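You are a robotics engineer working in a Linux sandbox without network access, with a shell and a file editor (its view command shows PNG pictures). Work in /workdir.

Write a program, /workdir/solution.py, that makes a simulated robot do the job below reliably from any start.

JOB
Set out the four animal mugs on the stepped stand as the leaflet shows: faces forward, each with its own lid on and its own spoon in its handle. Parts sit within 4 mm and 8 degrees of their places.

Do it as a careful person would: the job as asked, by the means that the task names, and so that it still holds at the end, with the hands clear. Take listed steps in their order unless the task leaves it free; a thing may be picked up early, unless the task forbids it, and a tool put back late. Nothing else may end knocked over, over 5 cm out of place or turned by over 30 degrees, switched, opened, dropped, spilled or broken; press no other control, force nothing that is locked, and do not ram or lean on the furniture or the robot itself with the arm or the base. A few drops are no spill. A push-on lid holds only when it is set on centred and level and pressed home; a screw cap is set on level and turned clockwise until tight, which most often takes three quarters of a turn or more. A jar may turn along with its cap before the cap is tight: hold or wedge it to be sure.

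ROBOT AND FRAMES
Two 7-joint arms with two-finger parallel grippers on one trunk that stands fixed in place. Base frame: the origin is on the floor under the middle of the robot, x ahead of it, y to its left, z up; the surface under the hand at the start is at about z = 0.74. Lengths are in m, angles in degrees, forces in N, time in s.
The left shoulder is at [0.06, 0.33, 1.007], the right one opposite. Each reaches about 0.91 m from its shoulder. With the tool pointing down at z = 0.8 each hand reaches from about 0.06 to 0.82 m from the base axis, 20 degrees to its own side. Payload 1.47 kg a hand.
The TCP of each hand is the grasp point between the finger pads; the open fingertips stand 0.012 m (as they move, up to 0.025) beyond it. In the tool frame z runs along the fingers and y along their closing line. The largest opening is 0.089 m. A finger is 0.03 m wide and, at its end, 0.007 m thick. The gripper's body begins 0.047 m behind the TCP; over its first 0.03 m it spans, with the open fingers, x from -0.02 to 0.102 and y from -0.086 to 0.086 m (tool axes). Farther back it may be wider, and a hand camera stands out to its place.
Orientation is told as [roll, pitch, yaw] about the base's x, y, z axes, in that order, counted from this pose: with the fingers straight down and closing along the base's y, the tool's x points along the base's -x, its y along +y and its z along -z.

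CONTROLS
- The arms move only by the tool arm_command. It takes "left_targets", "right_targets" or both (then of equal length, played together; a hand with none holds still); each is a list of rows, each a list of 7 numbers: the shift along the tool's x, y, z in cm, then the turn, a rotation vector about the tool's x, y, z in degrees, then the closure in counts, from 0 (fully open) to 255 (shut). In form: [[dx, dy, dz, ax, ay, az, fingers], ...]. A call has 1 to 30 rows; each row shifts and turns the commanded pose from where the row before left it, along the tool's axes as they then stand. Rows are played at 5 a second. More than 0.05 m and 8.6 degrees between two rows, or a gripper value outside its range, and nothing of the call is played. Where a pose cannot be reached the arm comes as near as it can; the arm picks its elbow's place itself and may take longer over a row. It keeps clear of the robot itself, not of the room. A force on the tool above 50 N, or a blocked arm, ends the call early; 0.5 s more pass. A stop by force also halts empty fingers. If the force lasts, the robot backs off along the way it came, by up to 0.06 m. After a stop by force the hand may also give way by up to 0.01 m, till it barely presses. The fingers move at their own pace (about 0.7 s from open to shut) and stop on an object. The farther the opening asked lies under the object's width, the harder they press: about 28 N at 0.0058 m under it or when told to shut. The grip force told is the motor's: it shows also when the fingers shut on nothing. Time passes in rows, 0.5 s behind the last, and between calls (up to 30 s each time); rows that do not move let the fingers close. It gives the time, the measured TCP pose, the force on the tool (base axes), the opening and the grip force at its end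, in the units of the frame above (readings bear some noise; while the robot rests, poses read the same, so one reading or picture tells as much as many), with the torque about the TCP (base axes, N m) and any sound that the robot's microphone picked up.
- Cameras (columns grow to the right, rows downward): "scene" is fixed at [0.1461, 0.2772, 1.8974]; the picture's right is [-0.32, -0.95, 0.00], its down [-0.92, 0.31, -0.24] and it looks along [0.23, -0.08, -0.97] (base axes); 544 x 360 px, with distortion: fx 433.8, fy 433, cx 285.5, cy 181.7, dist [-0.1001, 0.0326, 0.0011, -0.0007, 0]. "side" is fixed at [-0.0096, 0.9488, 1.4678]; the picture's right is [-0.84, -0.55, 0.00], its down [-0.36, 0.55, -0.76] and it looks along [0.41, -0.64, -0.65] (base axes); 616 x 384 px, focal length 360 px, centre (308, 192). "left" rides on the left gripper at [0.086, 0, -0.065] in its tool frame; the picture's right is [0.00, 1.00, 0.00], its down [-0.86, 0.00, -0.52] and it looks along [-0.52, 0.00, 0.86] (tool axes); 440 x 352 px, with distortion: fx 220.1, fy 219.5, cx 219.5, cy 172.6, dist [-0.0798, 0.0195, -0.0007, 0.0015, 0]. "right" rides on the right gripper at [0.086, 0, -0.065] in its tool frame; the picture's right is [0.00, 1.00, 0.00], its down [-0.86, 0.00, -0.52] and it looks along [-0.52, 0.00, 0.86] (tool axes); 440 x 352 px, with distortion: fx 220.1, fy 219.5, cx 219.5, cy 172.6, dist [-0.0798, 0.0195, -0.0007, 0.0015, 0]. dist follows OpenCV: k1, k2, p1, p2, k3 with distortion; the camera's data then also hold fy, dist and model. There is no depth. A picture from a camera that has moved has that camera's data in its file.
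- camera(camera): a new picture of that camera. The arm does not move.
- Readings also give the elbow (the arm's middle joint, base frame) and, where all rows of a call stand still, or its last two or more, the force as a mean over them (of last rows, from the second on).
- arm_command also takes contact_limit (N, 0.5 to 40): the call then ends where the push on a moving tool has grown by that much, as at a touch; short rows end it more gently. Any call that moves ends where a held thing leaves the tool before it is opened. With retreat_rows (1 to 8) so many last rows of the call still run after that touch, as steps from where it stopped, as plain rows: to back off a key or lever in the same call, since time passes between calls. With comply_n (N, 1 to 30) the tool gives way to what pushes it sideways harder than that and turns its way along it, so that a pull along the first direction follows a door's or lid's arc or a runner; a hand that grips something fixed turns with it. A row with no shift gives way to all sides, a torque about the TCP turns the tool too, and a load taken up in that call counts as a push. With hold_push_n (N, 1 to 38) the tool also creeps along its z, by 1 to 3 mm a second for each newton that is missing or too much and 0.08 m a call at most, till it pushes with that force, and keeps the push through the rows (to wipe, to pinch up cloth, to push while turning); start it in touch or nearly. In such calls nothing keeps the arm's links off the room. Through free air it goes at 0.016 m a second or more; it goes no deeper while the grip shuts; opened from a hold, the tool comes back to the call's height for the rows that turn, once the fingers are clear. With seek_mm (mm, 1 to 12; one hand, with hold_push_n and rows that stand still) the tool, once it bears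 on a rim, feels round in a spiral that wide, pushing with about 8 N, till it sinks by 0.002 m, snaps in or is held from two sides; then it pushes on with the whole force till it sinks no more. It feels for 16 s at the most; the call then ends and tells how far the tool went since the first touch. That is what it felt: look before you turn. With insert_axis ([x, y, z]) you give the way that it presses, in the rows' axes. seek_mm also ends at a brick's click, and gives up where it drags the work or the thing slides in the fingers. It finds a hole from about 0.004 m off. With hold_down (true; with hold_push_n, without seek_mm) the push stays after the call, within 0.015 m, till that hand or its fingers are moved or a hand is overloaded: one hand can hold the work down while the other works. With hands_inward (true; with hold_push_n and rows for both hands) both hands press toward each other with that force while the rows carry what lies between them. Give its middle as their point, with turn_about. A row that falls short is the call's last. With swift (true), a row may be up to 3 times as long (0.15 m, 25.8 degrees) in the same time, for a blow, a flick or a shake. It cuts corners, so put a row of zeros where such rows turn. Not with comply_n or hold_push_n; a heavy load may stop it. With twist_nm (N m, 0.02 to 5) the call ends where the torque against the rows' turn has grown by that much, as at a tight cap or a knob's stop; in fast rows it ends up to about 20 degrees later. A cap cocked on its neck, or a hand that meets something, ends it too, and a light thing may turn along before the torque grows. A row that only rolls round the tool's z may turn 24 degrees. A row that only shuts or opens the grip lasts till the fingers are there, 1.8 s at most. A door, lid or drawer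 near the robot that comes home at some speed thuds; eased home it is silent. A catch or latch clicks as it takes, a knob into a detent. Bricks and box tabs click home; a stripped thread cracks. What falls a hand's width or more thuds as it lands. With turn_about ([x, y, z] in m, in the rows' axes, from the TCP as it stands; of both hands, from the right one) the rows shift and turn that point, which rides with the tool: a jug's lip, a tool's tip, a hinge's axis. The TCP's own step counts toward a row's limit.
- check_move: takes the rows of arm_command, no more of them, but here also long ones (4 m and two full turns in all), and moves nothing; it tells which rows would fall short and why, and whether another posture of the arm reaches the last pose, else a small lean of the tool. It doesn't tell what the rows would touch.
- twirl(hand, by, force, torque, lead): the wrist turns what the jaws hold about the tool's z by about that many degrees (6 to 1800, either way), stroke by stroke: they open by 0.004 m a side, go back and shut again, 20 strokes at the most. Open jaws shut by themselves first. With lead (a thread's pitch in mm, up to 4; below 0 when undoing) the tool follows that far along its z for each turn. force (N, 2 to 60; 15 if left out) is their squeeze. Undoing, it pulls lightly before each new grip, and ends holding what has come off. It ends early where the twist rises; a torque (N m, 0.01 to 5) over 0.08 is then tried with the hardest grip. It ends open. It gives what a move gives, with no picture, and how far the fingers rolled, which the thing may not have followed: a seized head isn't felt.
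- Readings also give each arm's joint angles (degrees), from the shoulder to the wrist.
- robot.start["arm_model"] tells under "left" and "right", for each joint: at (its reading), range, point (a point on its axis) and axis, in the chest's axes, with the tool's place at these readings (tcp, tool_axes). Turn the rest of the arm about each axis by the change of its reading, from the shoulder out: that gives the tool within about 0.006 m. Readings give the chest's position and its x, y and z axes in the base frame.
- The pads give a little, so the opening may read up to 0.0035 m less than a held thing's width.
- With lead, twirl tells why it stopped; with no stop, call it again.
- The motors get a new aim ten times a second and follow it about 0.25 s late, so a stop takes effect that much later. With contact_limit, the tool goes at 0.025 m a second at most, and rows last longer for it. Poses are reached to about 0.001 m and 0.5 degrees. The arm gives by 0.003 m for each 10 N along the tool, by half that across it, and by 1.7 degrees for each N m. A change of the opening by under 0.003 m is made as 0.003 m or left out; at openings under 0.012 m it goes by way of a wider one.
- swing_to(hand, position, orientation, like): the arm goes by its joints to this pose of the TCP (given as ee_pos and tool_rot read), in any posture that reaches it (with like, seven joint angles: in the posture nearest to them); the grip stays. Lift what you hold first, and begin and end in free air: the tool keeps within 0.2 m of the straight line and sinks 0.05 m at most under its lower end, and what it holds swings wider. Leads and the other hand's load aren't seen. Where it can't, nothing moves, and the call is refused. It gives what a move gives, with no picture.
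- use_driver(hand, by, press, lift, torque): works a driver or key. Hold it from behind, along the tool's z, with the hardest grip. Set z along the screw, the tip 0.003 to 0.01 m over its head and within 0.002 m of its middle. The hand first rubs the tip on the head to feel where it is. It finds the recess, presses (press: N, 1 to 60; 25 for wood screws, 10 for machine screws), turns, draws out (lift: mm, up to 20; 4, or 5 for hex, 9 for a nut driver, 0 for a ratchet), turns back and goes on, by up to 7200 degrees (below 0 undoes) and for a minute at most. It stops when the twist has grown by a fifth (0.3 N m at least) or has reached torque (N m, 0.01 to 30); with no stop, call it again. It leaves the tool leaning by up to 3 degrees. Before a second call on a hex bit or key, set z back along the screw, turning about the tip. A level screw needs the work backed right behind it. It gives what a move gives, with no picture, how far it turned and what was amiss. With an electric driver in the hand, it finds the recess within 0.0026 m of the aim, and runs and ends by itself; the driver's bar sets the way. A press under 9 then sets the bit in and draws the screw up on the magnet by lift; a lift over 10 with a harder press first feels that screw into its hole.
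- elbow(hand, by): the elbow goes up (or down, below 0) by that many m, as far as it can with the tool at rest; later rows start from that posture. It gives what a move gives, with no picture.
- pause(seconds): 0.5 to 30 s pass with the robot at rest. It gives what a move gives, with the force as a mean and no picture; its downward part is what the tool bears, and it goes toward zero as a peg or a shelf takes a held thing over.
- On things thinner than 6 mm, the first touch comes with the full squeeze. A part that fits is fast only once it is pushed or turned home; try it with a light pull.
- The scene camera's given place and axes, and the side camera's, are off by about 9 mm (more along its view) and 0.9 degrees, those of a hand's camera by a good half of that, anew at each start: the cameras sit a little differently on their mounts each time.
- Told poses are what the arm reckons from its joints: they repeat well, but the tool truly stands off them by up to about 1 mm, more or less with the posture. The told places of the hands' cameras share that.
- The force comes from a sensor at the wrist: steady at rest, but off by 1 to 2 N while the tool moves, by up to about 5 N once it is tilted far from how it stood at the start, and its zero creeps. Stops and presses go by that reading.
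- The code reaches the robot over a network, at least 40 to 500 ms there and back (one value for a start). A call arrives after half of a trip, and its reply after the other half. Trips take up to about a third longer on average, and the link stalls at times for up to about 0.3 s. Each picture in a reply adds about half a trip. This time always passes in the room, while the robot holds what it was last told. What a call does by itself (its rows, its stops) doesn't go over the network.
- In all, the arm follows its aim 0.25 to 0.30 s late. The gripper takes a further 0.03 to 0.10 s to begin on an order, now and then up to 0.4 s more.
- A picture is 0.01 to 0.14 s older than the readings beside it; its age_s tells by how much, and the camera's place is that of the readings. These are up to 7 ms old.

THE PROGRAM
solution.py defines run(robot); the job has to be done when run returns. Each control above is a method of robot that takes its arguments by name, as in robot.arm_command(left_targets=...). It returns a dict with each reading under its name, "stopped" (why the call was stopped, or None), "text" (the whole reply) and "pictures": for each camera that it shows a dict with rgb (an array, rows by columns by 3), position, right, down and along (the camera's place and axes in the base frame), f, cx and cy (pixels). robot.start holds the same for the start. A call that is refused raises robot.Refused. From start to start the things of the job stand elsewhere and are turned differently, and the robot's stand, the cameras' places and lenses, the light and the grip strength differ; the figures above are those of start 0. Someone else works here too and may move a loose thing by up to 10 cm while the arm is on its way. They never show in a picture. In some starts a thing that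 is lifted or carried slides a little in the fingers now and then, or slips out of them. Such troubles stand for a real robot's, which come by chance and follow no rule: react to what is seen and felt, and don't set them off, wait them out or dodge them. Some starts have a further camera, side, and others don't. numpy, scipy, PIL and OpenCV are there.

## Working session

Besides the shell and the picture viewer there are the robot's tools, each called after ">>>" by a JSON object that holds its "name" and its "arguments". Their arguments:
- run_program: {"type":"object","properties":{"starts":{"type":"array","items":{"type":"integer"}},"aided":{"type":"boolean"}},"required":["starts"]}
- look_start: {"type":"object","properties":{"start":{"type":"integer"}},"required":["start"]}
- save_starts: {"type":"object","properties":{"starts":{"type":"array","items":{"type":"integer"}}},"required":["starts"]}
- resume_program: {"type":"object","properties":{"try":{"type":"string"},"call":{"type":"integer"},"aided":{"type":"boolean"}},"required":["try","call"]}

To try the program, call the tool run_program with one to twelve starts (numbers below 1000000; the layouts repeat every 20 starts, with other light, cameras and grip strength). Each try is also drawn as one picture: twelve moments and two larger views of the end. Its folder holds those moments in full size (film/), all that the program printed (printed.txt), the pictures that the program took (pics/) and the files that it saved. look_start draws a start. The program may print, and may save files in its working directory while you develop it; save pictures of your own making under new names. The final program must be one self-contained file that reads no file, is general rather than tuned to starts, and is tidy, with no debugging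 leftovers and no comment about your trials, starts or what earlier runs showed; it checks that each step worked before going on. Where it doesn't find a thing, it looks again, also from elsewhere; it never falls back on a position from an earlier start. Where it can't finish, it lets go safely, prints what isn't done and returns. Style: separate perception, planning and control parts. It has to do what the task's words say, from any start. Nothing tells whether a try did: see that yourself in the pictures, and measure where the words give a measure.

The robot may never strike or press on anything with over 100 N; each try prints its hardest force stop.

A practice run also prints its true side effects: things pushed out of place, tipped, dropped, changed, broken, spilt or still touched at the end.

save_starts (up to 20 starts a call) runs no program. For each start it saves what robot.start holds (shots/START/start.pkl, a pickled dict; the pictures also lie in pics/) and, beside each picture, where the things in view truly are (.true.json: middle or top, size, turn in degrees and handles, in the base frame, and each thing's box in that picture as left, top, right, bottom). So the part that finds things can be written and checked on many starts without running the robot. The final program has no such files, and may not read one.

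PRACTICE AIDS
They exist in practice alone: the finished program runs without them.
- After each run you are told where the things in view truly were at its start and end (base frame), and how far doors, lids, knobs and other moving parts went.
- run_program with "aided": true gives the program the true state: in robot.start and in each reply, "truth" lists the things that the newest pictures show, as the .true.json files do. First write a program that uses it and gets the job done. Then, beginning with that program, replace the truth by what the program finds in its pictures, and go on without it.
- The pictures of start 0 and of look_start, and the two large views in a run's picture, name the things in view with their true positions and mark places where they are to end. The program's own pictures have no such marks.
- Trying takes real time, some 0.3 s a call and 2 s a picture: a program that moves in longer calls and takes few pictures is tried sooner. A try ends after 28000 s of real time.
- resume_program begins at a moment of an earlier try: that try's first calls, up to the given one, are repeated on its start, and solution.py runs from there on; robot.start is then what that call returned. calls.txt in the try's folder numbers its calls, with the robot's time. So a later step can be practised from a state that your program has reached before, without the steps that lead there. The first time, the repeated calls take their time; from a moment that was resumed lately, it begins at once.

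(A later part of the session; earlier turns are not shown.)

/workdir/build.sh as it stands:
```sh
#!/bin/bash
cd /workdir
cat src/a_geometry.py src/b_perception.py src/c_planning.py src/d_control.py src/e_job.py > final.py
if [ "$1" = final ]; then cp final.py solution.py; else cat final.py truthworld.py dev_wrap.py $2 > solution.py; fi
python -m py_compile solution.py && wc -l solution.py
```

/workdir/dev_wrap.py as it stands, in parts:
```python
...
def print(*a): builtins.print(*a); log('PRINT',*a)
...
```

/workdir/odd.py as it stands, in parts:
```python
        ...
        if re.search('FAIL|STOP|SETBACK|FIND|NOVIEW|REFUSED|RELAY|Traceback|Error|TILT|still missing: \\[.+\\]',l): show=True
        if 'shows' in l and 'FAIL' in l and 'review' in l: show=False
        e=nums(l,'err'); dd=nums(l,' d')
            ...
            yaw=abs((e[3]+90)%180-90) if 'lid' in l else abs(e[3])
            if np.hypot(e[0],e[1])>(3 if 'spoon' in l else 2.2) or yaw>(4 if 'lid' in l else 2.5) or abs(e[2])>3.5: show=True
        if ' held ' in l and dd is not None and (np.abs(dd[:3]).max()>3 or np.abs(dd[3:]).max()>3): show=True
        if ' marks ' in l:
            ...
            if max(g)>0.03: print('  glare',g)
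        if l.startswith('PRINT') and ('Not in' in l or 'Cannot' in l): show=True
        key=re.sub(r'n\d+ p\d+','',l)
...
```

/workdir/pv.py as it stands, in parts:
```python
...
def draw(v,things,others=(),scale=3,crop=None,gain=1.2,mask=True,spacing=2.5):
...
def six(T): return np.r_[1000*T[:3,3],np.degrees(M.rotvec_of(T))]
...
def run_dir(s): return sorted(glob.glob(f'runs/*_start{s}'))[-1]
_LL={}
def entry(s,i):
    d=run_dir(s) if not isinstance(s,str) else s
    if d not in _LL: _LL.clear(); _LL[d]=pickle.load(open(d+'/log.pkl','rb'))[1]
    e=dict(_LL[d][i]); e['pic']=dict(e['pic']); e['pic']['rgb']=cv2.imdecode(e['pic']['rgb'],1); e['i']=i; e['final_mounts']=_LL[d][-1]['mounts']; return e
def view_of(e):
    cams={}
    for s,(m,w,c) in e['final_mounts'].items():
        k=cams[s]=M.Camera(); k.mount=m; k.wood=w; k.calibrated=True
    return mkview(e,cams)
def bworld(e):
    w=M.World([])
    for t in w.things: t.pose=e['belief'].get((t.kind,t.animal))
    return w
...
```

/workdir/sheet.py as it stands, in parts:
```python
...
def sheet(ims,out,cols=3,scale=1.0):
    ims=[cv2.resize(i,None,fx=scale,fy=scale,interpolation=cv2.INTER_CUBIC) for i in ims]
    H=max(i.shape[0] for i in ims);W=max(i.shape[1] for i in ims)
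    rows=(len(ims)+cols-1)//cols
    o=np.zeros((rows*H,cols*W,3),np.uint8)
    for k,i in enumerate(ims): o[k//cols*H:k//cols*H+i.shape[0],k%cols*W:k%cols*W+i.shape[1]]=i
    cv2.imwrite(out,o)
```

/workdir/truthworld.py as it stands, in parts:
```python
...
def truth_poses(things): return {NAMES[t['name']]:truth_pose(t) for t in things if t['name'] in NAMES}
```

```bash
cd /workdir && cat > solution.py <<'EOF'
def run(robot):
    print(robot.start['left_ee_pos'])
    robot.arm_command(left_targets=[[2,3,0,0,0,0,255],[2,3,0,0,0,0,255],[2,3,0,0,0,0,200],[2,3,0,0,0,0,200]])
    robot.pause(seconds=2)
    robot.arm_command(left_targets=[[0,0,-3,0,0,0,0]]*3)
    r=robot.camera(camera='left')
    for t in r['truth']:
        if 'green china' in t['name']: print(t)
EOF
```

```text
(no output)
```

>>> {"name": "resume_program", "arguments": {"try": "runs/014_start212", "call": 308, "aided": true}}

```text
start 212: the program ran to its end; ended at 491 s after 4 calls; force stops 0; side effects: none; picture: runs/018_start212/film.png
truly, at the start (base frame, m): stepped mug stand middle [0.383, 0.203, 0.773], turned -91.0 degrees; bunny mug middle [0.402, 0.49, 0.776], turned -4.0 degrees; bunny lid middle [0.579, 0.117, 0.762], turned 85.0 degrees; pink china spoon middle [0.489, -0.064, 0.803], turned -90.0 degrees; frog mug middle [0.441, 0.669, 0.776], turned -127.0 degrees; frog lid middle [0.26, -0.142, 0.758], turned 80.0 degrees; green china spoon middle [0.489, -0.168, 0.803], turned -90.0 degrees; fox mug middle [0.565, 0.481, 0.776], turned 13.0 degrees; fox lid middle [0.375, -0.151, 0.758], turned -130.0 degrees; orange china spoon middle [0.489, -0.116, 0.803], turned -90.0 degrees; koala mug middle [0.25, 0.695, 0.776], turned 78.0 degrees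; koala lid middle [0.371, -0.026, 0.758], turned -79.0 degrees; grey china spoon middle [0.489, -0.012, 0.803], turned -90.0 degrees; spoon block middle [0.49, -0.09, 0.758], turned -90.0 degrees; mug display leaflet middle [0.761, 0.272, 0.873], turned -85.0 degrees
truly, at the end (base frame, m): stepped mug stand middle [0.383, 0.203, 0.773], turned -91.0 degrees; bunny mug middle [0.447, 0.278, 0.838], turned -91.0 degrees; bunny lid middle [0.447, 0.297, 0.889], turned -92.0 degrees; pink china spoon middle [0.49, -0.064, 0.803], turned -90.0 degrees; frog mug middle [0.443, 0.124, 0.838], turned -91.0 degrees; frog lid middle [0.443, 0.141, 0.885], turned -92.0 degrees; green china spoon middle [0.626, -0.075, 0.743], turned -62.0 degrees; fox mug middle [0.331, 0.281, 0.8], turned -91.0 degrees; fox lid middle [0.333, 0.299, 0.847], turned -91.0 degrees; orange china spoon middle [0.49, -0.116, 0.803], turned -90.0 degrees; koala mug middle [0.327, 0.126, 0.8], turned -91.0 degrees; koala lid middle [0.328, 0.144, 0.847], turned -91.0 degrees; grey china spoon middle [0.49, -0.012, 0.803], turned -90.0 degrees; spoon block middle [0.489, -0.09, 0.758], turned -90.0 degrees; red glass pane middle [0.355, -0.645, 0.794], turned -90.0 degrees; red glass pane middle [0.355, -0.725, 0.794], turned -90.0 degrees
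[0.4868, -0.1688, 0.9844]
{'name': 'green china spoon', 'centre': [0.626, -0.075, 0.743], 'size': [0.023, 0.008, 0.11], 'yaw': -62.0, 'tilt': 90, 'foot_top_z': [0.735, 0.752]}
```

```bash
cd /workdir && ./build.sh && sed -i "s/if 'shows' in l and 'FAIL' in l and 'review' in l: show=False/if 'shows' in l and 'review' in l: continue/; s/np.abs(dd\[:3\]).max()>3 or np.abs(dd\[3:\]).max()>3/np.abs(dd[:3]).max()>12 or np.abs(dd[3:]).max()>8/; s/(3 if 'spoon' in l else 2.2) or yaw>(4 if 'lid' in l else 2.5) or abs(e\[2\])>3.5/(3.6 if 'spoon' in l else 2.6) or yaw>(4 if 'lid' in l else 3) or abs(e[2])>5/; s/|TILT|/|/; s/'Not in' in l or/'Not in' in l or 'Cannot' in l or/" odd.py
```

```text
1901 solution.py
```

>>> {"name": "run_program", "arguments": {"starts": [300,301,302,303,304,305,306,307,308,309,310,311], "aided": true}}

```text
start 300: the program ran to its end; ended at 687 s after 425 calls; force stops 0; side effects: none; picture: runs/019_start300/film.png
truly, at the start (base frame, m): stepped mug stand middle [0.39, 0.209, 0.773], turned -89.0 degrees; bunny mug middle [0.286, 0.487, 0.776], turned -118.0 degrees; bunny lid middle [0.303, -0.253, 0.762], turned 124.0 degrees; pink china spoon middle [0.489, -0.064, 0.803], turned -90.0 degrees; frog mug middle [0.587, 0.589, 0.776], turned 134.0 degrees; frog lid middle [0.262, -0.033, 0.758], turned -83.0 degrees; green china spoon middle [0.489, -0.168, 0.803], turned -90.0 degrees; fox mug middle [0.445, 0.481, 0.776], turned -123.0 degrees; fox lid middle [0.387, -0.134, 0.758], turned -82.0 degrees; orange china spoon middle [0.489, -0.116, 0.803], turned -90.0 degrees; koala mug middle [0.333, 0.696, 0.776], turned -18.0 degrees; koala lid middle [0.655, -0.025, 0.758], turned -176.0 degrees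; grey china spoon middle [0.489, -0.012, 0.803], turned -90.0 degrees; spoon block middle [0.49, -0.09, 0.758], turned -90.0 degrees; mug display leaflet middle [0.734, 0.259, 0.873], turned -84.0 degrees
truly, at the end (base frame, m): stepped mug stand middle [0.39, 0.209, 0.773], turned -89.0 degrees; bunny mug middle [0.449, 0.287, 0.838], turned -89.0 degrees; bunny lid middle [0.449, 0.303, 0.889], turned -88.0 degrees; pink china spoon middle [0.45, 0.24, 0.877], turned -89.0 degrees; frog mug middle [0.451, 0.132, 0.838], turned -90.0 degrees; frog lid middle [0.452, 0.149, 0.885], turned -91.0 degrees; green china spoon middle [0.451, 0.085, 0.877], turned -90.0 degrees; fox mug middle [0.334, 0.286, 0.8], turned -89.0 degrees; fox lid middle [0.334, 0.305, 0.847], turned -90.0 degrees; orange china spoon middle [0.335, 0.24, 0.839], turned -89.0 degrees; koala mug middle [0.335, 0.129, 0.8], turned -90.0 degrees; koala lid middle [0.335, 0.147, 0.847], turned -90.0 degrees; grey china spoon middle [0.335, 0.082, 0.839], turned -89.0 degrees; red glass pane middle [0.355, -0.645, 0.794], turned -90.0 degrees; red glass pane middle [0.355, -0.725, 0.794], turned -90.0 degrees; red glass pane middle [0.355, -0.805, 0.794], turned -90.0 degrees
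All parts are in their places.

start 301: the program ran to its end; ended at 676 s after 443 calls; force stops 0; side effects: none; picture: runs/019_start301/film.png
truly, at the start (base frame, m): stepped mug stand middle [0.403, 0.19, 0.773], turned 4.0 degrees; bunny mug middle [0.291, 0.486, 0.776], turned -119.0 degrees; bunny lid middle [0.393, -0.208, 0.762], turned 0.0 degrees; pink china spoon middle [0.488, -0.04, 0.803], turned -93.0 degrees; frog mug middle [0.511, 0.625, 0.776], turned -161.0 degrees; frog lid middle [0.267, -0.025, 0.758], turned -90.0 degrees; green china spoon middle [0.483, -0.144, 0.803], turned -93.0 degrees; fox mug middle [0.547, 0.44, 0.776], turned 109.0 degrees; fox lid middle [0.579, -0.038, 0.758], turned -3.0 degrees; orange china spoon middle [0.485, -0.092, 0.803], turned -93.0 degrees; koala mug middle [0.315, 0.669, 0.776], turned -174.0 degrees; koala lid middle [0.386, -0.018, 0.758], turned -90.0 degrees; grey china spoon middle [0.491, 0.012, 0.803], turned -93.0 degrees; spoon block middle [0.488, -0.066, 0.758], turned -93.0 degrees
truly, at the end (base frame, m): stepped mug stand middle [0.403, 0.19, 0.773], turned 4.0 degrees; bunny mug middle [0.321, 0.244, 0.838], turned 4.0 degrees; bunny lid middle [0.303, 0.242, 0.889], turned 3.0 degrees; pink china spoon middle [0.368, 0.246, 0.877], turned 4.0 degrees; frog mug middle [0.476, 0.255, 0.838], turned 4.0 degrees; frog lid middle [0.459, 0.253, 0.885], turned 4.0 degrees; green china spoon middle [0.522, 0.258, 0.877], turned 4.0 degrees; fox mug middle [0.328, 0.128, 0.8], turned 3.0 degrees; fox lid middle [0.311, 0.127, 0.847], turned 3.0 degrees; orange china spoon middle [0.374, 0.13, 0.839], turned 4.0 degrees; koala mug middle [0.484, 0.14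, 0.8], turned 3.0 degrees; koala lid middle [0.467, 0.138, 0.847], turned 3.0 degrees; grey china spoon middle [0.53, 0.143, 0.839], turned 3.0 degrees; red glass pane middle [0.355, -0.645, 0.794], turned -90.0 degrees; red glass pane middle [0.355, -0.725, 0.794], turned -90.0 degrees; red glass pane middle [0.355, -0.805, 0.794], turned -90.0 degrees
All parts are in their places.

start 302: the program ran to its end; ended at 708 s after 458 calls; force stops 0; side effects: none; picture: runs/019_start302/film.png
truly, at the start (base frame, m): stepped mug stand middle [0.377, 0.2, 0.773], turned -92.0 degrees; bunny mug middle [0.307, 0.455, 0.776], turned -7.0 degrees; bunny lid middle [0.403, -0.236, 0.762], turned -95.0 degrees; pink china spoon middle [0.546, -0.092, 0.803], turned -82.0 degrees; frog mug middle [0.455, 0.688, 0.776], turned -66.0 degrees; frog lid middle [0.28, -0.033, 0.758], turned -92.0 degrees; green china spoon middle [0.56, -0.195, 0.803], turned -82.0 degrees; fox mug middle [0.452, 0.469, 0.776], turned -110.0 degrees; fox lid middle [0.39, -0.125, 0.758], turned -117.0 degrees; orange china spoon middle [0.553, -0.144, 0.803], turned -82.0 degrees; koala mug middle [0.301, 0.628, 0.776], turned 108.0 degrees; koala lid middle [0.581, 0.08, 0.758], turned -161.0 degrees; grey china spoon middle [0.539, -0.041, 0.803], turned -82.0 degrees; spoon block middle [0.551, -0.118, 0.758], turned -82.0 degrees; mug display leaflet middle [0.765, 0.182, 0.873], turned -90.0 degrees
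truly, at the end (base frame, m): stepped mug stand middle [0.377, 0.2, 0.773], turned -92.0 degrees; bunny mug middle [0.44, 0.275, 0.838], turned -92.0 degrees; bunny lid middle [0.441, 0.292, 0.889], turned -92.0 degrees; pink china spoon middle [0.439, 0.228, 0.877], turned -92.0 degrees; frog mug middle [0.435, 0.121, 0.838], turned -92.0 degrees; frog lid middle [0.436, 0.138, 0.885], turned -92.0 degrees; green china spoon middle [0.433, 0.075, 0.877], turned -92.0 degrees; fox mug middle [0.325, 0.279, 0.8], turned -91.0 degrees; fox lid middle [0.326, 0.297, 0.847], turned -91.0 degrees; orange china spoon middle [0.325, 0.232, 0.839], turned -92.0 degrees; koala mug middle [0.321, 0.123, 0.8], turned -91.0 degrees; koala lid middle [0.322, 0.141, 0.847], turned -91.0 degrees; grey china spoon middle [0.32, 0.077, 0.839], turned -91.0 degrees; red glass pane middle [0.355, -0.645, 0.794], turned -90.0 degrees; red glass pane middle [0.355, -0.725, 0.794], turned -90.0 degrees; pane rack middle [0.405, -0.725, 0.751], turned -90.0 degrees
All parts are in their places.

start 303: the program ran to its end; ended at 664 s after 417 calls; force stops 0; side effects: none; picture: runs/019_start303/film.png
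truly, at the start (base frame, m): stepped mug stand middle [0.385, 0.16, 0.773], turned -90.0 degrees; bunny mug middle [0.273, 0.386, 0.776], turned -94.0 degrees; bunny lid middle [0.573, 0.027, 0.762], turned -43.0 degrees; pink china spoon middle [0.452, -0.098, 0.803], turned -101.0 degrees; frog mug middle [0.444, 0.543, 0.776], turned -53.0 degrees; frog lid middle [0.323, -0.111, 0.758], turned -35.0 degrees; green china spoon middle [0.432, -0.2, 0.803], turned -101.0 degrees; fox mug middle [0.583, 0.392, 0.776], turned 39.0 degrees; fox lid middle [0.563, -0.089, 0.758], turned -5.0 degrees; orange china spoon middle [0.442, -0.149, 0.803], turned -101.0 degrees; koala mug middle [0.295, 0.539, 0.776], turned 64.0 degrees; koala lid middle [0.298, -0.252, 0.758], turned -117.0 degrees; grey china spoon middle [0.461, -0.047, 0.803], turned -101.0 degrees; spoon block middle [0.448, -0.123, 0.758], turned -101.0 degrees; mug display leaflet middle [0.754, 0.071, 0.873], turned -92.0 degrees
truly, at the end (base frame, m): stepped mug stand middle [0.385, 0.16, 0.773], turned -90.0 degrees; bunny mug middle [0.445, 0.238, 0.838], turned -90.0 degrees; bunny lid middle [0.445, 0.256, 0.889], turned -90.0 degrees; pink china spoon middle [0.445, 0.191, 0.877], turned -90.0 degrees; frog mug middle [0.445, 0.083, 0.838], turned -90.0 degrees; frog lid middle [0.445, 0.1, 0.885], turned -90.0 degrees; green china spoon middle [0.446, 0.036, 0.877], turned -90.0 degrees; fox mug middle [0.33, 0.237, 0.8], turned -90.0 degrees; fox lid middle [0.329, 0.255, 0.847], turned -91.0 degrees; orange china spoon middle [0.329, 0.191, 0.839], turned -90.0 degrees; koala mug middle [0.33, 0.081, 0.8], turned -91.0 degrees; koala lid middle [0.33, 0.098, 0.847], turned -91.0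 degrees; grey china spoon middle [0.329, 0.034, 0.839], turned -90.0 degrees; red glass pane middle [0.355, -0.695, 0.794], turned -90.0 degrees; red glass pane middle [0.355, -0.775, 0.794], turned -90.0 degrees; red glass pane middle [0.355, -0.855, 0.794], turned -90.0 degrees
All parts are in their places.

start 304: the program ran to its end; ended at 669 s after 420 calls; force stops 0; side effects: none; picture: runs/019_start304/film.png
truly, at the start (base frame, m): stepped mug stand middle [0.448, 0.255, 0.773], turned -92.0 degrees; bunny mug middle [0.309, 0.503, 0.776], turned -129.0 degrees; bunny lid middle [0.399, -0.205, 0.762], turned 112.0 degrees; pink china spoon middle [0.516, -0.041, 0.803], turned -73.0 degrees; frog mug middle [0.508, 0.65, 0.776], turned -57.0 degrees; frog lid middle [0.252, 0.006, 0.758], turned -94.0 degrees; green china spoon middle [0.546, -0.14, 0.803], turned -73.0 degrees; fox mug middle [0.497, 0.498, 0.776], turned 7.0 degrees; fox lid middle [0.266, -0.13, 0.758], turned -172.0 degrees; orange china spoon middle [0.531, -0.091, 0.803], turned -73.0 degrees; koala mug middle [0.293, 0.694, 0.776], turned -75.0 degrees; koala lid middle [0.373, 0.004, 0.758], turned -76.0 degrees; grey china spoon middle [0.501, 0.009, 0.803], turned -73.0 degrees; spoon block middle [0.525, -0.065, 0.758], turned -73.0 degrees
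truly, at the end (base frame, m): stepped mug stand middle [0.448, 0.255, 0.773], turned -92.0 degrees; bunny mug middle [0.512, 0.33, 0.838], turned -92.0 degrees; bunny lid middle [0.513, 0.346, 0.889], turned -92.0 degrees; pink china spoon middle [0.511, 0.283, 0.877], turned -92.0 degrees; frog mug middle [0.505, 0.175, 0.838], turned -93.0 degrees; frog lid middle [0.506, 0.193, 0.885], turned -94.0 degrees; green china spoon middle [0.502, 0.128, 0.877], turned -93.0 degrees; fox mug middle [0.396, 0.335, 0.8], turned -93.0 degrees; fox lid middle [0.397, 0.353, 0.847], turned -94.0 degrees; orange china spoon middle [0.393, 0.289, 0.839], turned -93.0 degrees; koala mug middle [0.391, 0.179, 0.8], turned -93.0 degrees; koala lid middle [0.393, 0.196, 0.847], turned -93.0 degrees; grey china spoon middle [0.389, 0.132, 0.839], turned -93.0 degrees; red glass pane middle [0.355, -0.675, 0.794], turned -90.0 degrees; red glass pane middle [0.355, -0.595, 0.794], turned -90.0 degrees; red glass pane middle [0.355, -0.755, 0.794], turned -90.0 degrees
All parts are in their places.

start 305: the program ran to its end; ended at 732 s after 444 calls; force stops 0; side effects: none; picture: runs/019_start305/film.png
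truly, at the start (base frame, m): stepped mug stand middle [0.526, 0.309, 0.773], turned -174.0 degrees; bunny mug middle [0.455, 0.547, 0.776], turned -26.0 degrees; bunny lid middle [0.562, -0.203, 0.762], turned -110.0 degrees; pink china spoon middle [0.543, 0.066, 0.803], turned -90.0 degrees; frog mug middle [0.523, 0.761, 0.776], turned 151.0 degrees; frog lid middle [0.447, 0.069, 0.758], turned -158.0 degrees; green china spoon middle [0.544, -0.038, 0.803], turned -90.0 degrees; fox mug middle [0.623, 0.543, 0.776], turned -55.0 degrees; fox lid middle [0.394, -0.068, 0.758], turned -20.0 degrees; orange china spoon middle [0.544, 0.014, 0.803], turned -90.0 degrees; koala mug middle [0.377, 0.715, 0.776], turned -116.0 degrees; koala lid middle [0.697, 0.048, 0.758], turned 91.0 degrees; grey china spoon middle [0.543, 0.118, 0.803], turned -90.0 degrees; spoon block middle [0.545, 0.04, 0.758], turned -90.0 degrees
truly, at the end (base frame, m): stepped mug stand middle [0.526, 0.309, 0.773], turned -174.0 degrees; bunny mug middle [0.611, 0.257, 0.838], turned -174.0 degrees; bunny lid middle [0.628, 0.259, 0.889], turned -174.0 degrees; pink china spoon middle [0.564, 0.253, 0.877], turned -174.0 degrees; frog mug middle [0.456, 0.241, 0.838], turned -174.0 degrees; frog lid middle [0.475, 0.242, 0.885], turned -174.0 degrees; green china spoon middle [0.41, 0.237, 0.877], turned -174.0 degrees; fox mug middle [0.598, 0.373, 0.8], turned -173.0 degrees; fox lid middle [0.616, 0.375, 0.847], turned -173.0 degrees; orange china spoon middle [0.552, 0.367, 0.839], turned -174.0 degrees; koala mug middle [0.444, 0.355, 0.8], turned -174.0 degrees; koala lid middle [0.462, 0.357, 0.847], turned -174.0 degrees; grey china spoon middle [0.398, 0.35, 0.839],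 turned -174.0 degrees; red glass pane middle [0.455, -0.545, 0.794], turned -90.0 degrees
All parts are in their places.

start 306: the program ran to its end; ended at 611 s after 423 calls; force stops 0; side effects: none; picture: runs/019_start306/film.png
truly, at the start (base frame, m): stepped mug stand middle [0.562, 0.244, 0.773], turned -11.0 degrees; bunny mug middle [0.381, 0.515, 0.776], turned -110.0 degrees; bunny lid middle [0.497, -0.113, 0.762], turned -130.0 degrees; pink china spoon middle [0.649, -0.028, 0.803], turned -99.0 degrees; frog mug middle [0.656, 0.609, 0.776], turned -148.0 degrees; frog lid middle [0.371, 0.031, 0.758], turned -89.0 degrees; green china spoon middle [0.633, -0.13, 0.803], turned -99.0 degrees; fox mug middle [0.529, 0.547, 0.776], turned -85.0 degrees; fox lid middle [0.376, -0.085, 0.758], turned -69.0 degrees; orange china spoon middle [0.641, -0.079, 0.803], turned -99.0 degrees; koala mug middle [0.444, 0.713, 0.776], turned -36.0 degrees; koala lid middle [0.541, 0.024, 0.758], turned -98.0 degrees; grey china spoon middle [0.658, 0.024, 0.803], turned -99.0 degrees
truly, at the end (base frame, m): stepped mug stand middle [0.562, 0.244, 0.773], turned -11.0 degrees; bunny mug middle [0.5, 0.317, 0.838], turned -12.0 degrees; bunny lid middle [0.483, 0.321, 0.889], turned -12.0 degrees; pink china spoon middle [0.546, 0.308, 0.877], turned -12.0 degrees; frog mug middle [0.651, 0.287, 0.838], turned -11.0 degrees; frog lid middle [0.634, 0.29, 0.885], turned -12.0 degrees; green china spoon middle [0.697, 0.278, 0.877], turned -11.0 degrees; fox mug middle [0.476, 0.204, 0.8], turned -11.0 degrees; fox lid middle [0.458, 0.207, 0.847], turned -10.0 degrees; orange china spoon middle [0.522, 0.196, 0.839],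 turned -11.0 degrees; koala mug middle [0.627, 0.174, 0.8], turned -10.0 degrees; koala lid middle [0.61, 0.177, 0.847], turned -11.0 degrees; grey china spoon middle [0.673, 0.166, 0.839], turned -11.0 degrees; red glass pane middle [0.455, -0.675, 0.794], turned -90.0 degrees; red glass pane middle [0.455, -0.595, 0.794], turned -90.0 degrees; red glass pane middle [0.455, -0.755, 0.794], turned -90.0 degrees
All parts are in their places.

start 307: the program ran to its end; ended at 669 s after 440 calls; force stops 0; side effects: none; picture: runs/019_start307/film.png
truly, at the start (base frame, m): stepped mug stand middle [0.435, 0.26, 0.773], turned -90.0 degrees; bunny mug middle [0.379, 0.482, 0.776], turned -179.0 degrees; bunny lid middle [0.437, -0.074, 0.762], turned -92.0 degrees; pink china spoon middle [0.55, -0.018, 0.803], turned -77.0 degrees; frog mug middle [0.556, 0.62, 0.776], turned 83.0 degrees; frog lid middle [0.328, 0.014, 0.758], turned -4.0 degrees; green china spoon middle [0.574, -0.12, 0.803], turned -77.0 degrees; fox mug middle [0.552, 0.485, 0.776], turned -23.0 degrees; fox lid middle [0.331, -0.107, 0.758], turned 164.0 degrees; orange china spoon middle [0.562, -0.069, 0.803], turned -77.0 degrees; koala mug middle [0.392, 0.649, 0.776], turned 159.0 degrees; koala lid middle [0.443, 0.028, 0.758], turned -79.0 degrees; grey china spoon middle [0.538, 0.032, 0.803], turned -77.0 degrees; spoon block middle [0.557, -0.043, 0.758], turned -77.0 degrees
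truly, at the end (base frame, m): stepped mug stand middle [0.435, 0.26, 0.773], turned -90.0 degrees; bunny mug middle [0.495, 0.338, 0.838], turned -91.0 degrees; bunny lid middle [0.496, 0.356, 0.889], turned -91.0 degrees; pink china spoon middle [0.494, 0.292, 0.877], turned -90.0 degrees; frog mug middle [0.496, 0.183, 0.838], turned -91.0 degrees; frog lid middle [0.496, 0.201, 0.885], turned -91.0 degrees; green china spoon middle [0.495, 0.136, 0.877], turned -91.0 degrees; fox mug middle [0.38, 0.338, 0.8], turned -90.0 degrees; fox lid middle [0.38, 0.355, 0.847], turned -90.0 degrees; orange china spoon middle [0.38, 0.291, 0.839], turned -90.0 degrees; koala mug middle [0.38, 0.182, 0.8], turned -91.0 degrees; koala lid middle [0.38, 0.2, 0.847], turned -90.0 degrees; grey china spoon middle [0.379, 0.135, 0.839], turned -90.0 degrees; red glass pane middle [0.405, -0.675, 0.794], turned -90.0 degrees; red glass pane middle [0.405, -0.595, 0.794], turned -90.0 degrees; red glass pane middle [0.405, -0.755, 0.794], turned -90.0 degrees
All parts are in their places.

start 308: the program ran to its end; ended at 747 s after 452 calls; force stops 0; side effects: none; picture: runs/019_start308/film.png
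truly, at the start (base frame, m): stepped mug stand middle [0.407, 0.249, 0.773], turned 88.0 degrees; bunny mug middle [0.475, 0.523, 0.776], turned -118.0 degrees; bunny lid middle [0.47, -0.03, 0.762], turned -126.0 degrees; pink china spoon middle [0.576, 0.031, 0.803], turned -89.0 degrees; frog mug middle [0.539, 0.672, 0.776], turned 27.0 degrees; frog lid middle [0.307, 0.016, 0.758], turned -88.0 degrees; green china spoon middle [0.577, -0.073, 0.803], turned -89.0 degrees; fox mug middle [0.622, 0.42, 0.776], turned -105.0 degrees; fox lid middle [0.509, -0.24, 0.758], turned -90.0 degrees; orange china spoon middle [0.577, -0.021, 0.803], turned -89.0 degrees; koala mug middle [0.351, 0.629, 0.776], turned -82.0 degrees; koala lid middle [0.618, 0.248, 0.758], turned 78.0 degrees; grey china spoon middle [0.576, 0.083, 0.803], turned -89.0 degrees; spoon block middle [0.578, 0.005, 0.758], turned -89.0 degrees
truly, at the end (base frame, m): stepped mug stand middle [0.407, 0.249, 0.773], turned 88.0 degrees; bunny mug middle [0.344, 0.175, 0.838], turned 87.0 degrees; bunny lid middle [0.343, 0.157, 0.889], turned 87.0 degrees; pink china spoon middle [0.346, 0.221, 0.877], turned 87.0 degrees; frog mug middle [0.349, 0.33, 0.838], turned 87.0 degrees; frog lid middle [0.347, 0.313, 0.885], turned 87.0 degrees; green china spoon middle [0.351, 0.376, 0.877], turned 88.0 degrees; fox mug middle [0.458, 0.169, 0.8], turned 87.0 degrees; fox lid middle [0.457, 0.151, 0.847], turned 87.0 degrees; orange china spoon middle [0.461, 0.215, 0.839], turned 87.0 degrees; koala mug middle [0.464, 0.324, 0.8], turned 88.0 degrees; koala lid middle [0.464, 0.306, 0.847], turned 89.0 degrees; grey china spoon middle [0.466, 0.371, 0.839], turned 88.0 degrees; red glass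 pane middle [0.405, -0.675, 0.794], turned -90.0 degrees; red glass pane middle [0.405, -0.595, 0.794], turned -90.0 degrees; teal glass pane middle [0.505, -0.675, 0.794], turned -90.0 degrees
All parts are in their places.

start 309: the program ran to its end; ended at 730 s after 457 calls; force stops 0; side effects: none; picture: runs/019_start309/film.png
truly, at the start (base frame, m): stepped mug stand middle [0.491, 0.306, 0.773], turned -174.0 degrees; bunny mug middle [0.267, 0.376, 0.776], turned 83.0 degrees; bunny lid middle [0.424, -0.072, 0.762], turned -75.0 degrees; pink china spoon middle [0.557, 0.065, 0.803], turned -109.0 degrees; frog mug middle [0.497, 0.694, 0.776], turned 166.0 degrees; frog lid middle [0.278, 0.08, 0.758], turned -93.0 degrees; green china spoon middle [0.523, -0.034, 0.803], turned -109.0 degrees; fox mug middle [0.562, 0.535, 0.776], turned 134.0 degrees; fox lid middle [0.314, -0.055, 0.758], turned -178.0 degrees; orange china spoon middle [0.54, 0.015, 0.803], turned -109.0 degrees; koala mug middle [0.31, 0.653, 0.776], turned -109.0 degrees; koala lid middle [0.396, 0.045, 0.758], turned -83.0 degrees; grey china spoon middle [0.574, 0.114, 0.803], turned -109.0 degrees; spoon block middle [0.55, 0.039, 0.758], turned -109.0 degrees; mug display leaflet middle [0.778, 0.302, 0.873], turned -91.0 degrees
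truly, at the end (base frame, m): stepped mug stand middle [0.491, 0.306, 0.773], turned -174.0 degrees; bunny mug middle [0.574, 0.256, 0.838], turned -173.0 degrees; bunny lid middle [0.59, 0.258, 0.889], turned -174.0 degrees; pink china spoon middle [0.527, 0.25, 0.877], turned -174.0 degrees; frog mug middle [0.421, 0.237, 0.838], turned -174.0 degrees; frog lid middle [0.439, 0.239, 0.885], turned -174.0 degrees; green china spoon middle [0.375, 0.233, 0.877], turned -174.0 degrees; fox mug middle [0.563, 0.369, 0.8], turned -173.0 degrees; fox lid middle [0.58, 0.371, 0.847], turned -173.0 degrees; orange china spoon middle [0.518, 0.364, 0.839], turned -174.0 degrees; koala mug middle [0.408, 0.352, 0.8], turned -173.0 degrees; koala lid middle [0.425, 0.353, 0.847], turned -173.0 degrees; grey china spoon middle [0.362, 0.346, 0.839], turned -174.0 degrees; red glass pane middle [0.355, -0.625, 0.794], turned -90.0 degrees; red glass pane middle [0.355, -0.705, 0.794], turned -90.0 degrees; red glass pane middle [0.355, -0.545, 0.794], turned -90.0 degrees
All parts are in their places.

start 310: the program ran to its end; ended at 671 s after 453 calls; force stops 0; side effects: none; picture: runs/019_start310/film.png
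truly, at the start (base frame, m): stepped mug stand middle [0.558, 0.202, 0.773], turned -92.0 degrees; bunny mug middle [0.754, 0.369, 0.776], turned 10.0 degrees; bunny lid middle [0.601, -0.122, 0.762], turned -91.0 degrees; pink china spoon middle [0.722, -0.087, 0.803], turned -74.0 degrees; frog mug middle [0.791, 0.542, 0.776], turned 55.0 degrees; frog lid middle [0.522, -0.013, 0.758], turned 179.0 degrees; green china spoon middle [0.75, -0.187, 0.803], turned -74.0 degrees; fox mug middle [0.613, 0.684, 0.776], turned 110.0 degrees; fox lid middle [0.491, -0.131, 0.758], turned -111.0 degrees; orange china spoon middle [0.736, -0.137, 0.803], turned -74.0 degrees; koala mug middle [0.546, 0.544, 0.776], turned 171.0 degrees; koala lid middle [0.519, -0.271, 0.758], turned 113.0 degrees; grey china spoon middle [0.708, -0.037, 0.803], turned -74.0 degrees; spoon block middle [0.73, -0.111, 0.758], turned -74.0 degrees
truly, at the end (base frame, m): stepped mug stand middle [0.558, 0.202, 0.773], turned -92.0 degrees; bunny mug middle [0.621, 0.278, 0.838], turned -93.0 degrees; bunny lid middle [0.623, 0.295, 0.889], turned -92.0 degrees; pink china spoon middle [0.619, 0.232, 0.877], turned -92.0 degrees; frog mug middle [0.616, 0.124, 0.838], turned -92.0 degrees; frog lid middle [0.617, 0.142, 0.885], turned -92.0 degrees; green china spoon middle [0.615, 0.077, 0.877], turned -93.0 degrees; fox mug middle [0.506, 0.281, 0.8], turned -93.0 degrees; fox lid middle [0.507, 0.3, 0.847], turned -92.0 degrees; orange china spoon middle [0.504, 0.235, 0.839], turned -92.0 degrees; koala mug middle [0.501, 0.127, 0.8], turned -92.0 degrees; koala lid middle [0.502, 0.145, 0.847], turned -92.0 degrees; grey china spoon middle [0.5, 0.08, 0.839], turned -92.0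 degrees
All parts are in their places.

start 311: the program ran to its end; ended at 635 s after 356 calls; force stops 0; side effects: none; picture: runs/019_start311/film.png
truly, at the start (base frame, m): stepped mug stand middle [0.413, 0.151, 0.773], turned -90.0 degrees; bunny mug middle [0.308, 0.437, 0.776], turned -112.0 degrees; bunny lid middle [0.316, -0.305, 0.762], turned 146.0 degrees; pink china spoon middle [0.506, -0.134, 0.803], turned -89.0 degrees; frog mug middle [0.513, 0.52, 0.776], turned -176.0 degrees; frog lid middle [0.268, -0.066, 0.758], turned -88.0 degrees; green china spoon middle [0.507, -0.238, 0.803], turned -89.0 degrees; fox mug middle [0.415, 0.4, 0.776], turned -91.0 degrees; fox lid middle [0.298, -0.182, 0.758], turned -85.0 degrees; orange china spoon middle [0.507, -0.186, 0.803], turned -89.0 degrees; koala mug middle [0.335, 0.588, 0.776], turned -159.0 degrees; koala lid middle [0.416, -0.114, 0.758], turned -87.0 degrees; grey china spoon middle [0.505, -0.082, 0.803], turned -89.0 degrees; mug display leaflet middle [0.684, 0.182, 0.873], turned -100.0 degrees; spoon block middle [0.508, -0.16, 0.758], turned -89.0 degrees
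truly, at the end (base frame, m): stepped mug stand middle [0.413, 0.151, 0.773], turned -90.0 degrees; bunny mug middle [0.475, 0.229, 0.838], turned -90.0 degrees; bunny lid middle [0.476, 0.247, 0.889], turned -90.0 degrees; pink china spoon middle [0.486, -0.212, 0.803], turned -81.0 degrees; frog mug middle [0.475, 0.073, 0.838], turned -90.0 degrees; frog lid middle [0.475, 0.091, 0.885], turned -90.0 degrees; green china spoon middle [0.501, -0.313, 0.803], turned -81.0 degrees; fox mug middle [0.36, 0.23, 0.8], turned -91.0 degrees; fox lid middle [0.361, 0.248, 0.847], turned -91.0 degrees; orange china spoon middle [0.493, -0.263, 0.803], turned -81.0 degrees; koala mug middle [0.359, 0.073, 0.8], turned -90.0 degrees; koala lid middle [0.36, 0.091, 0.847], turned -90.0 degrees; grey china spoon middle [0.478, -0.162, 0.803], turned -63.0 degrees; red glass pane middle [0.355, -0.695, 0.794], turned -90.0 degrees; red glass pane middle [0.355, -0.775, 0.794], turned -90.0 degrees; pane rack middle [0.405, -0.775, 0.751], turned -90.0 degrees
Cannot go on: 'int' object is not subscriptable
Not in place: the frog spoon (not found)
Not in place: the bunny spoon (not found)
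Not in place: the koala spoon (not found)
Not in place: the fox spoon (not found)
```

```bash
cd /workdir; python odd.py 019 | cut -c1-200 | head -70; sed -n '/frog spoon\|block FAIL/,$p' runs/019_start311/dev.txt | tail -32 | cut -c1-200
```

```text
== runs/019_start300
 n236 p53 marks koala lid [0.47, 0.89]
  TRUE worst: []
== runs/019_start301
 n221 p50 held bunny lid m0.61 d[ 0. -0.1 0.6 0. -0. -0. ] togoal[ 0.1 0.3 -0.7 0.1 -0.1 0.2] err[-2.6 -1. -0.7 0.4]
  TRUE worst: []
== runs/019_start302
  glare [0.0, 0.1]
 STOP 245 koala_lid:move/set_down stopped in row 3 (left hand): the held thing left the tool; the commanded pose is now the measured one
 SETBACK move n250 p55: the koala lid is not where it was
 n257 p57 measure koala lid FAIL m0.02 d[ 0. -0. 0.] err[ 0.5 -23.7 0. -2.8]
 n257 p57 FIND_AGAIN koala lid d[ -1.3 23.8 -0. -0. 0. -176.9] err[ 0.4 0.2 -0. -179.7]
  TRUE worst: []
== runs/019_start303
  glare [0.0, 0.05]
 n265 p60 measure fox lid ok m0.64 d[ 0.5 -3.4 -0.5] err[ 0.1 3. -0. 179.2]
  TRUE worst: []
== runs/019_start304
  glare [0.06, 0.0]
  TRUE worst: []
== runs/019_start305
 n76 p18 measure frog mug FAIL m0.07 d[0. 0. 0.] err[ 16. -83.7 -0. -7.6]
 SETBACK move n76 p18: the frog mug is not where it was
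 n83 p20 measure frog mug FAIL m0.09 d[0. 0. 0.] err[ 16. -83.7 -0. -7.6]
 n83 p20 FIND_AGAIN frog mug d[-27. 81.1 -0. 0. -0. 7.3] err[-0.1 0.2 -0. -0.3]
  TRUE worst: []
== runs/019_start306
 n75 p18 measure frog mug FAIL m0.05 d[-0. -0. 0.] err[-51.4 -31.4 -0. -0.2]
 SETBACK move n75 p18: the frog mug is not where it was
 n84 p20 measure frog mug FAIL m0.08 d[-0. -0. 0.] err[-51.4 -31.4 -0. -0.2]
 n84 p20 FIND_AGAIN frog mug d[51.2 31.6 -0. -0. -0. 0.4] err[-0.1 0. -0. 0.2]
  TRUE worst: ['bunny mug [ 2.7  0.1  0.  -1. ]']
== runs/019_start307
  glare [0.02, 0.09]
 n121 p29 measure koala mug FAIL m-0.01 d[ 0. 0. -0.] err[-20.8 -94.4 0. -2.6]
 SETBACK move n123 p29: the koala mug is not where it was
 n130 p31 measure koala mug FAIL m0.01 d[ 0. 0. -0.] err[-20.8 -94.4 0. -2.6]
 n130 p31 FIND_AGAIN koala mug d[17. 94.6 -0. 0. 0. 2.8] err[ 0.5 -0.7 -0. 0.2]
  TRUE worst: []
== runs/019_start308
  glare [0.02, 0.04]
  TRUE worst: []
== runs/019_start309
 STOP 178 frog_lid:move/lift stopped in row 5 (left hand): the held thing left the tool; the commanded pose is now the measured one
 SETBACK move n183 p41: the frog lid is not where it was
 n191 p43 FIND_AGAIN frog lid d[-1. 0.5 -0. -0. -0. -0.9] err[-0.5 -0.7 0. -0.1]
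  TRUE worst: []
== runs/019_start310
  TRUE worst: []
== runs/019_start311
 n40 p9 find_missing(10) still missing: ['frog spoon', 'bunny spoon', 'fox spoon']
 n69 p17 measure block ok m0.20 d[ 0. -2.9 -0. ] err[-748. 396. 0. -5.]
 n69 p17 find_missing(18) still missing: ['frog spoon', 'bunny spoon', 'fox spoon']
 n89 p21 find_missing(22) still missing: ['frog spoon', 'bunny spoon', 'fox spoon']
 n109 p25 find_missing(26) still missing: ['frog spoon', 'bunny spoon', 'fox spoon']
 n128 p29 find_missing(30) still missing: ['frog spoon', 'bunny spoon', 'fox spoon']
  glare [0.04, 0.04]
 n251 p57 measure bunny lid ok m0.63 d[-2.8 -2.2 -0.1] err[-2.4 -1.4 0. -0.2]
 n353 p79 NOVIEW koala_spoon:study_spoon
 SETBACK study n353 p79: the koala spoon is not where it was
 n353 p79 NOVIEW koala_spoon:find_again
Traceback (most recent call last):
TypeError: 'int' object is not subscriptable
PRINT Cannot go on: 'int' object is not subscriptable
PRINT Not in place: the frog spoon (not found)
PRINT Not in place: the bunny spoon (not found)
PRINT Not in place: the koala spoon (not found)
PRINT Not in place: the fox spoon (not found)
  TRUE worst: ['fox mug [-1.5  2.3  0.  -1. ]', 'frog spoon [339.5  26.  -74.    9. ]', 'bunny spoon [394.5  11.  -74.    9. ]', 'koala spoon [188.5 119.  -36.   27. ]', 'fox spoon [444.1 141.6 -36.  
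  File "solution.py", line 1507, in find_again
    self.perception.find_missing(views, spot)
    ~~~~~~~~~~~~~~~~~~~~~~~~~~~~^^^^^^^^^^^^^
  File "solution.py", line 1850, in f
    try: r=orig(self,*a,**k)
           ~~~~^^^^^^^^^^^^^
  File "solution.py", line 923, in find_missing
    self.find_spoons(views)
    ~~~~~~~~~~~~~~~~^^^^^^^
  File "solution.py", line 886, in find_spoons
    singles = [chart.scores(template_of("spoon", p.animal), [0], TABLE + SOCKET_FLOOR)[0] for p in spoons]
               ~~~~~~~~~~~~^^^^^^^^^^^^^^^^^^^^^^^^^^^^^^^^^^^^^^^^^^^^^^^^^^^^^^^^^^^
  File "solution.py", line 680, in scores
    return np.array([sum(weight * self.gather(self.layer(tint, level + points[0, 2]), points, yaw)
                     ~~~^^^^^^^^^^^^^^^^^^^^^^^^^^^^^^^^^^^^^^^^^^^^^^^^^^^^^^^^^^^^^^^^^^^^^^^^^^
                         for tint, weight, points in template) for yaw in yaws])
                         ^^^^^^^^^^^^^^^^^^^^^^^^^^^^^^^^^^^^^
  File "solution.py", line 680, in <genexpr>
    return np.array([sum(weight * self.gather(self.layer(tint, level + points[0, 2]), points, yaw)
                                              ~~~~~~~~~~^^^^^^^^^^^^^^^^^^^^^^^^^^^^
  File "solution.py", line 667, in layer
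    self.layers[tint, height] = total[..., 0] / np.maximum(total[..., 1], 0.5)
                                ~~~~~^^^^^^^^
TypeError: 'int' object is not subscriptable

PRINT Cannot go on: 'int' object is not subscriptable
PRINT Not in place: the frog spoon (not found)
PRINT Not in place: the bunny spoon (not found)
PRINT Not in place: the koala spoon (not found)
PRINT Not in place: the fox spoon (not found)
end n356 p79 t 635.2 cpu 68
TRUE frog mug [0.5 2.  0.  0. ] | bunny mug [-0.5  2.   0.   0. ] | koala mug [0.5 1.  0.  0. ] | fox mug [-1.5  2.3  0.  -1. ] | frog lid [-0.5  0.   0.   0. ] | bunny lid [-0.5  1.   0.   0. ] | koa
```

```bash
cd /workdir && sed -n '1,22p' runs/019_start311/dev.txt | cut -c1-180; cat > t_x.py <<'EOF'
from pv import *
import pv
d=run_dir(311); entry(d,0); L=pv._LL[d]; last=None
for i,e in enumerate(L):
    b=M.truth_poses(e['truth'].values()).get(('block',None))
    if b is not None and 'spoon block' in e['fresh']:
        s=six(b)[[0,1,5]]
        if last is None or np.abs(s-last).max()>1 : print(i,e['call'],e['tag'],s,'prev seen',li if last is not None else '')
        last=s; li=(i,e['call'],e['tag'])
print(six(entry(d,17)['belief'][('block',None)]))
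ims=[]
for i in range(0,12):
    e=entry(d,i); v=view_of(e); w=bworld(entry(d,18)); ims.append(draw(v,[w.block],[],scale=1,mask=False))
sheet(ims,'v/a.png',4)
EOF
OMP_NUM_THREADS=1 python t_x.py
```

```text
  n40 p9 choose leaflet [0.83, 0.67] m0.86
  n40 p9 choose carton [0.95, 0.61] m0.47
  n40 p9 choose frog lid [0.92, 0.47, 0.27] m0.43
  n40 p9 choose bunny lid [0.93, 0.39, 0.26] m0.50
  n40 p9 choose fox lid [0.71, 0.46, 0.27] m0.47
  n40 p9 choose koala lid [0.98, 0.43, 0.27] m0.50
  n40 p9 choose frog mug [1.11, 0.69, 0.64] m0.54
  n40 p9 choose bunny mug [1.18, 0.64, 0.64] m0.65
  n40 p9 choose fox mug [0.85, 0.52, 0.47] m0.61
  n40 p9 choose koala mug [0.98, 0.8, 0.77] m0.55
  n40 p9 choose block [0.76, 0.61, 0.6] m0.36
  n40 p9 find_missing(10) still missing: ['frog spoon', 'bunny spoon', 'fox spoon']
  n69 p17 measure block ok m0.20 d[ 0.  -2.9 -0. ] err[-748.  396.    0.   -5.]
  n69 p17 find_missing(18) still missing: ['frog spoon', 'bunny spoon', 'fox spoon']
  n89 p21 find_missing(22) still missing: ['frog spoon', 'bunny spoon', 'fox spoon']
  n109 p25 find_missing(26) still missing: ['frog spoon', 'bunny spoon', 'fox spoon']
  n128 p29 find_missing(30) still missing: ['frog spoon', 'bunny spoon', 'fox spoon']
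survey n128 p29 glare {'left': 0.04, 'right': 0.04} [array([  9.7,  -1.2, -10. ,  -0.1,   0.6,  -0.2]), array([ 0.1,  2.2, -1.6, -0. ,  0.2, -0.2])]
    frog mug err[-1.7 -2.4  0.   0.1] | bunny mug err[-1.3  0.1  0.   0.7] | koala mug err[-1.6 -1.7  0.   0.3] | fox mug err[-1.1  1.4 -0.   0.7] | frog lid err[  0.2   0.2  -0.  
frog mug left grasp[  0.   0. 160.] cost0.3 t 267.6
  n131 p30 measure frog mug ok m0.67 d[ 1.6  1.1 -0.4] err[-0.1 -1.3  0.  -0.2]
  n134 p31 measure frog mug ok m0.59 d[-0.3  1.1 -0.2] err[-0.4 -0.3  0.  -0.4]
10 43 survey [ 508. -160.  -89.] prev seen 
66 292 koala_lid:study_lid [ 491. -237.  -81.] prev seen (65, 288, 'koala_lid:study_lid')
[893.76 594.58 740.    -0.    -0.   -94.  ]
```

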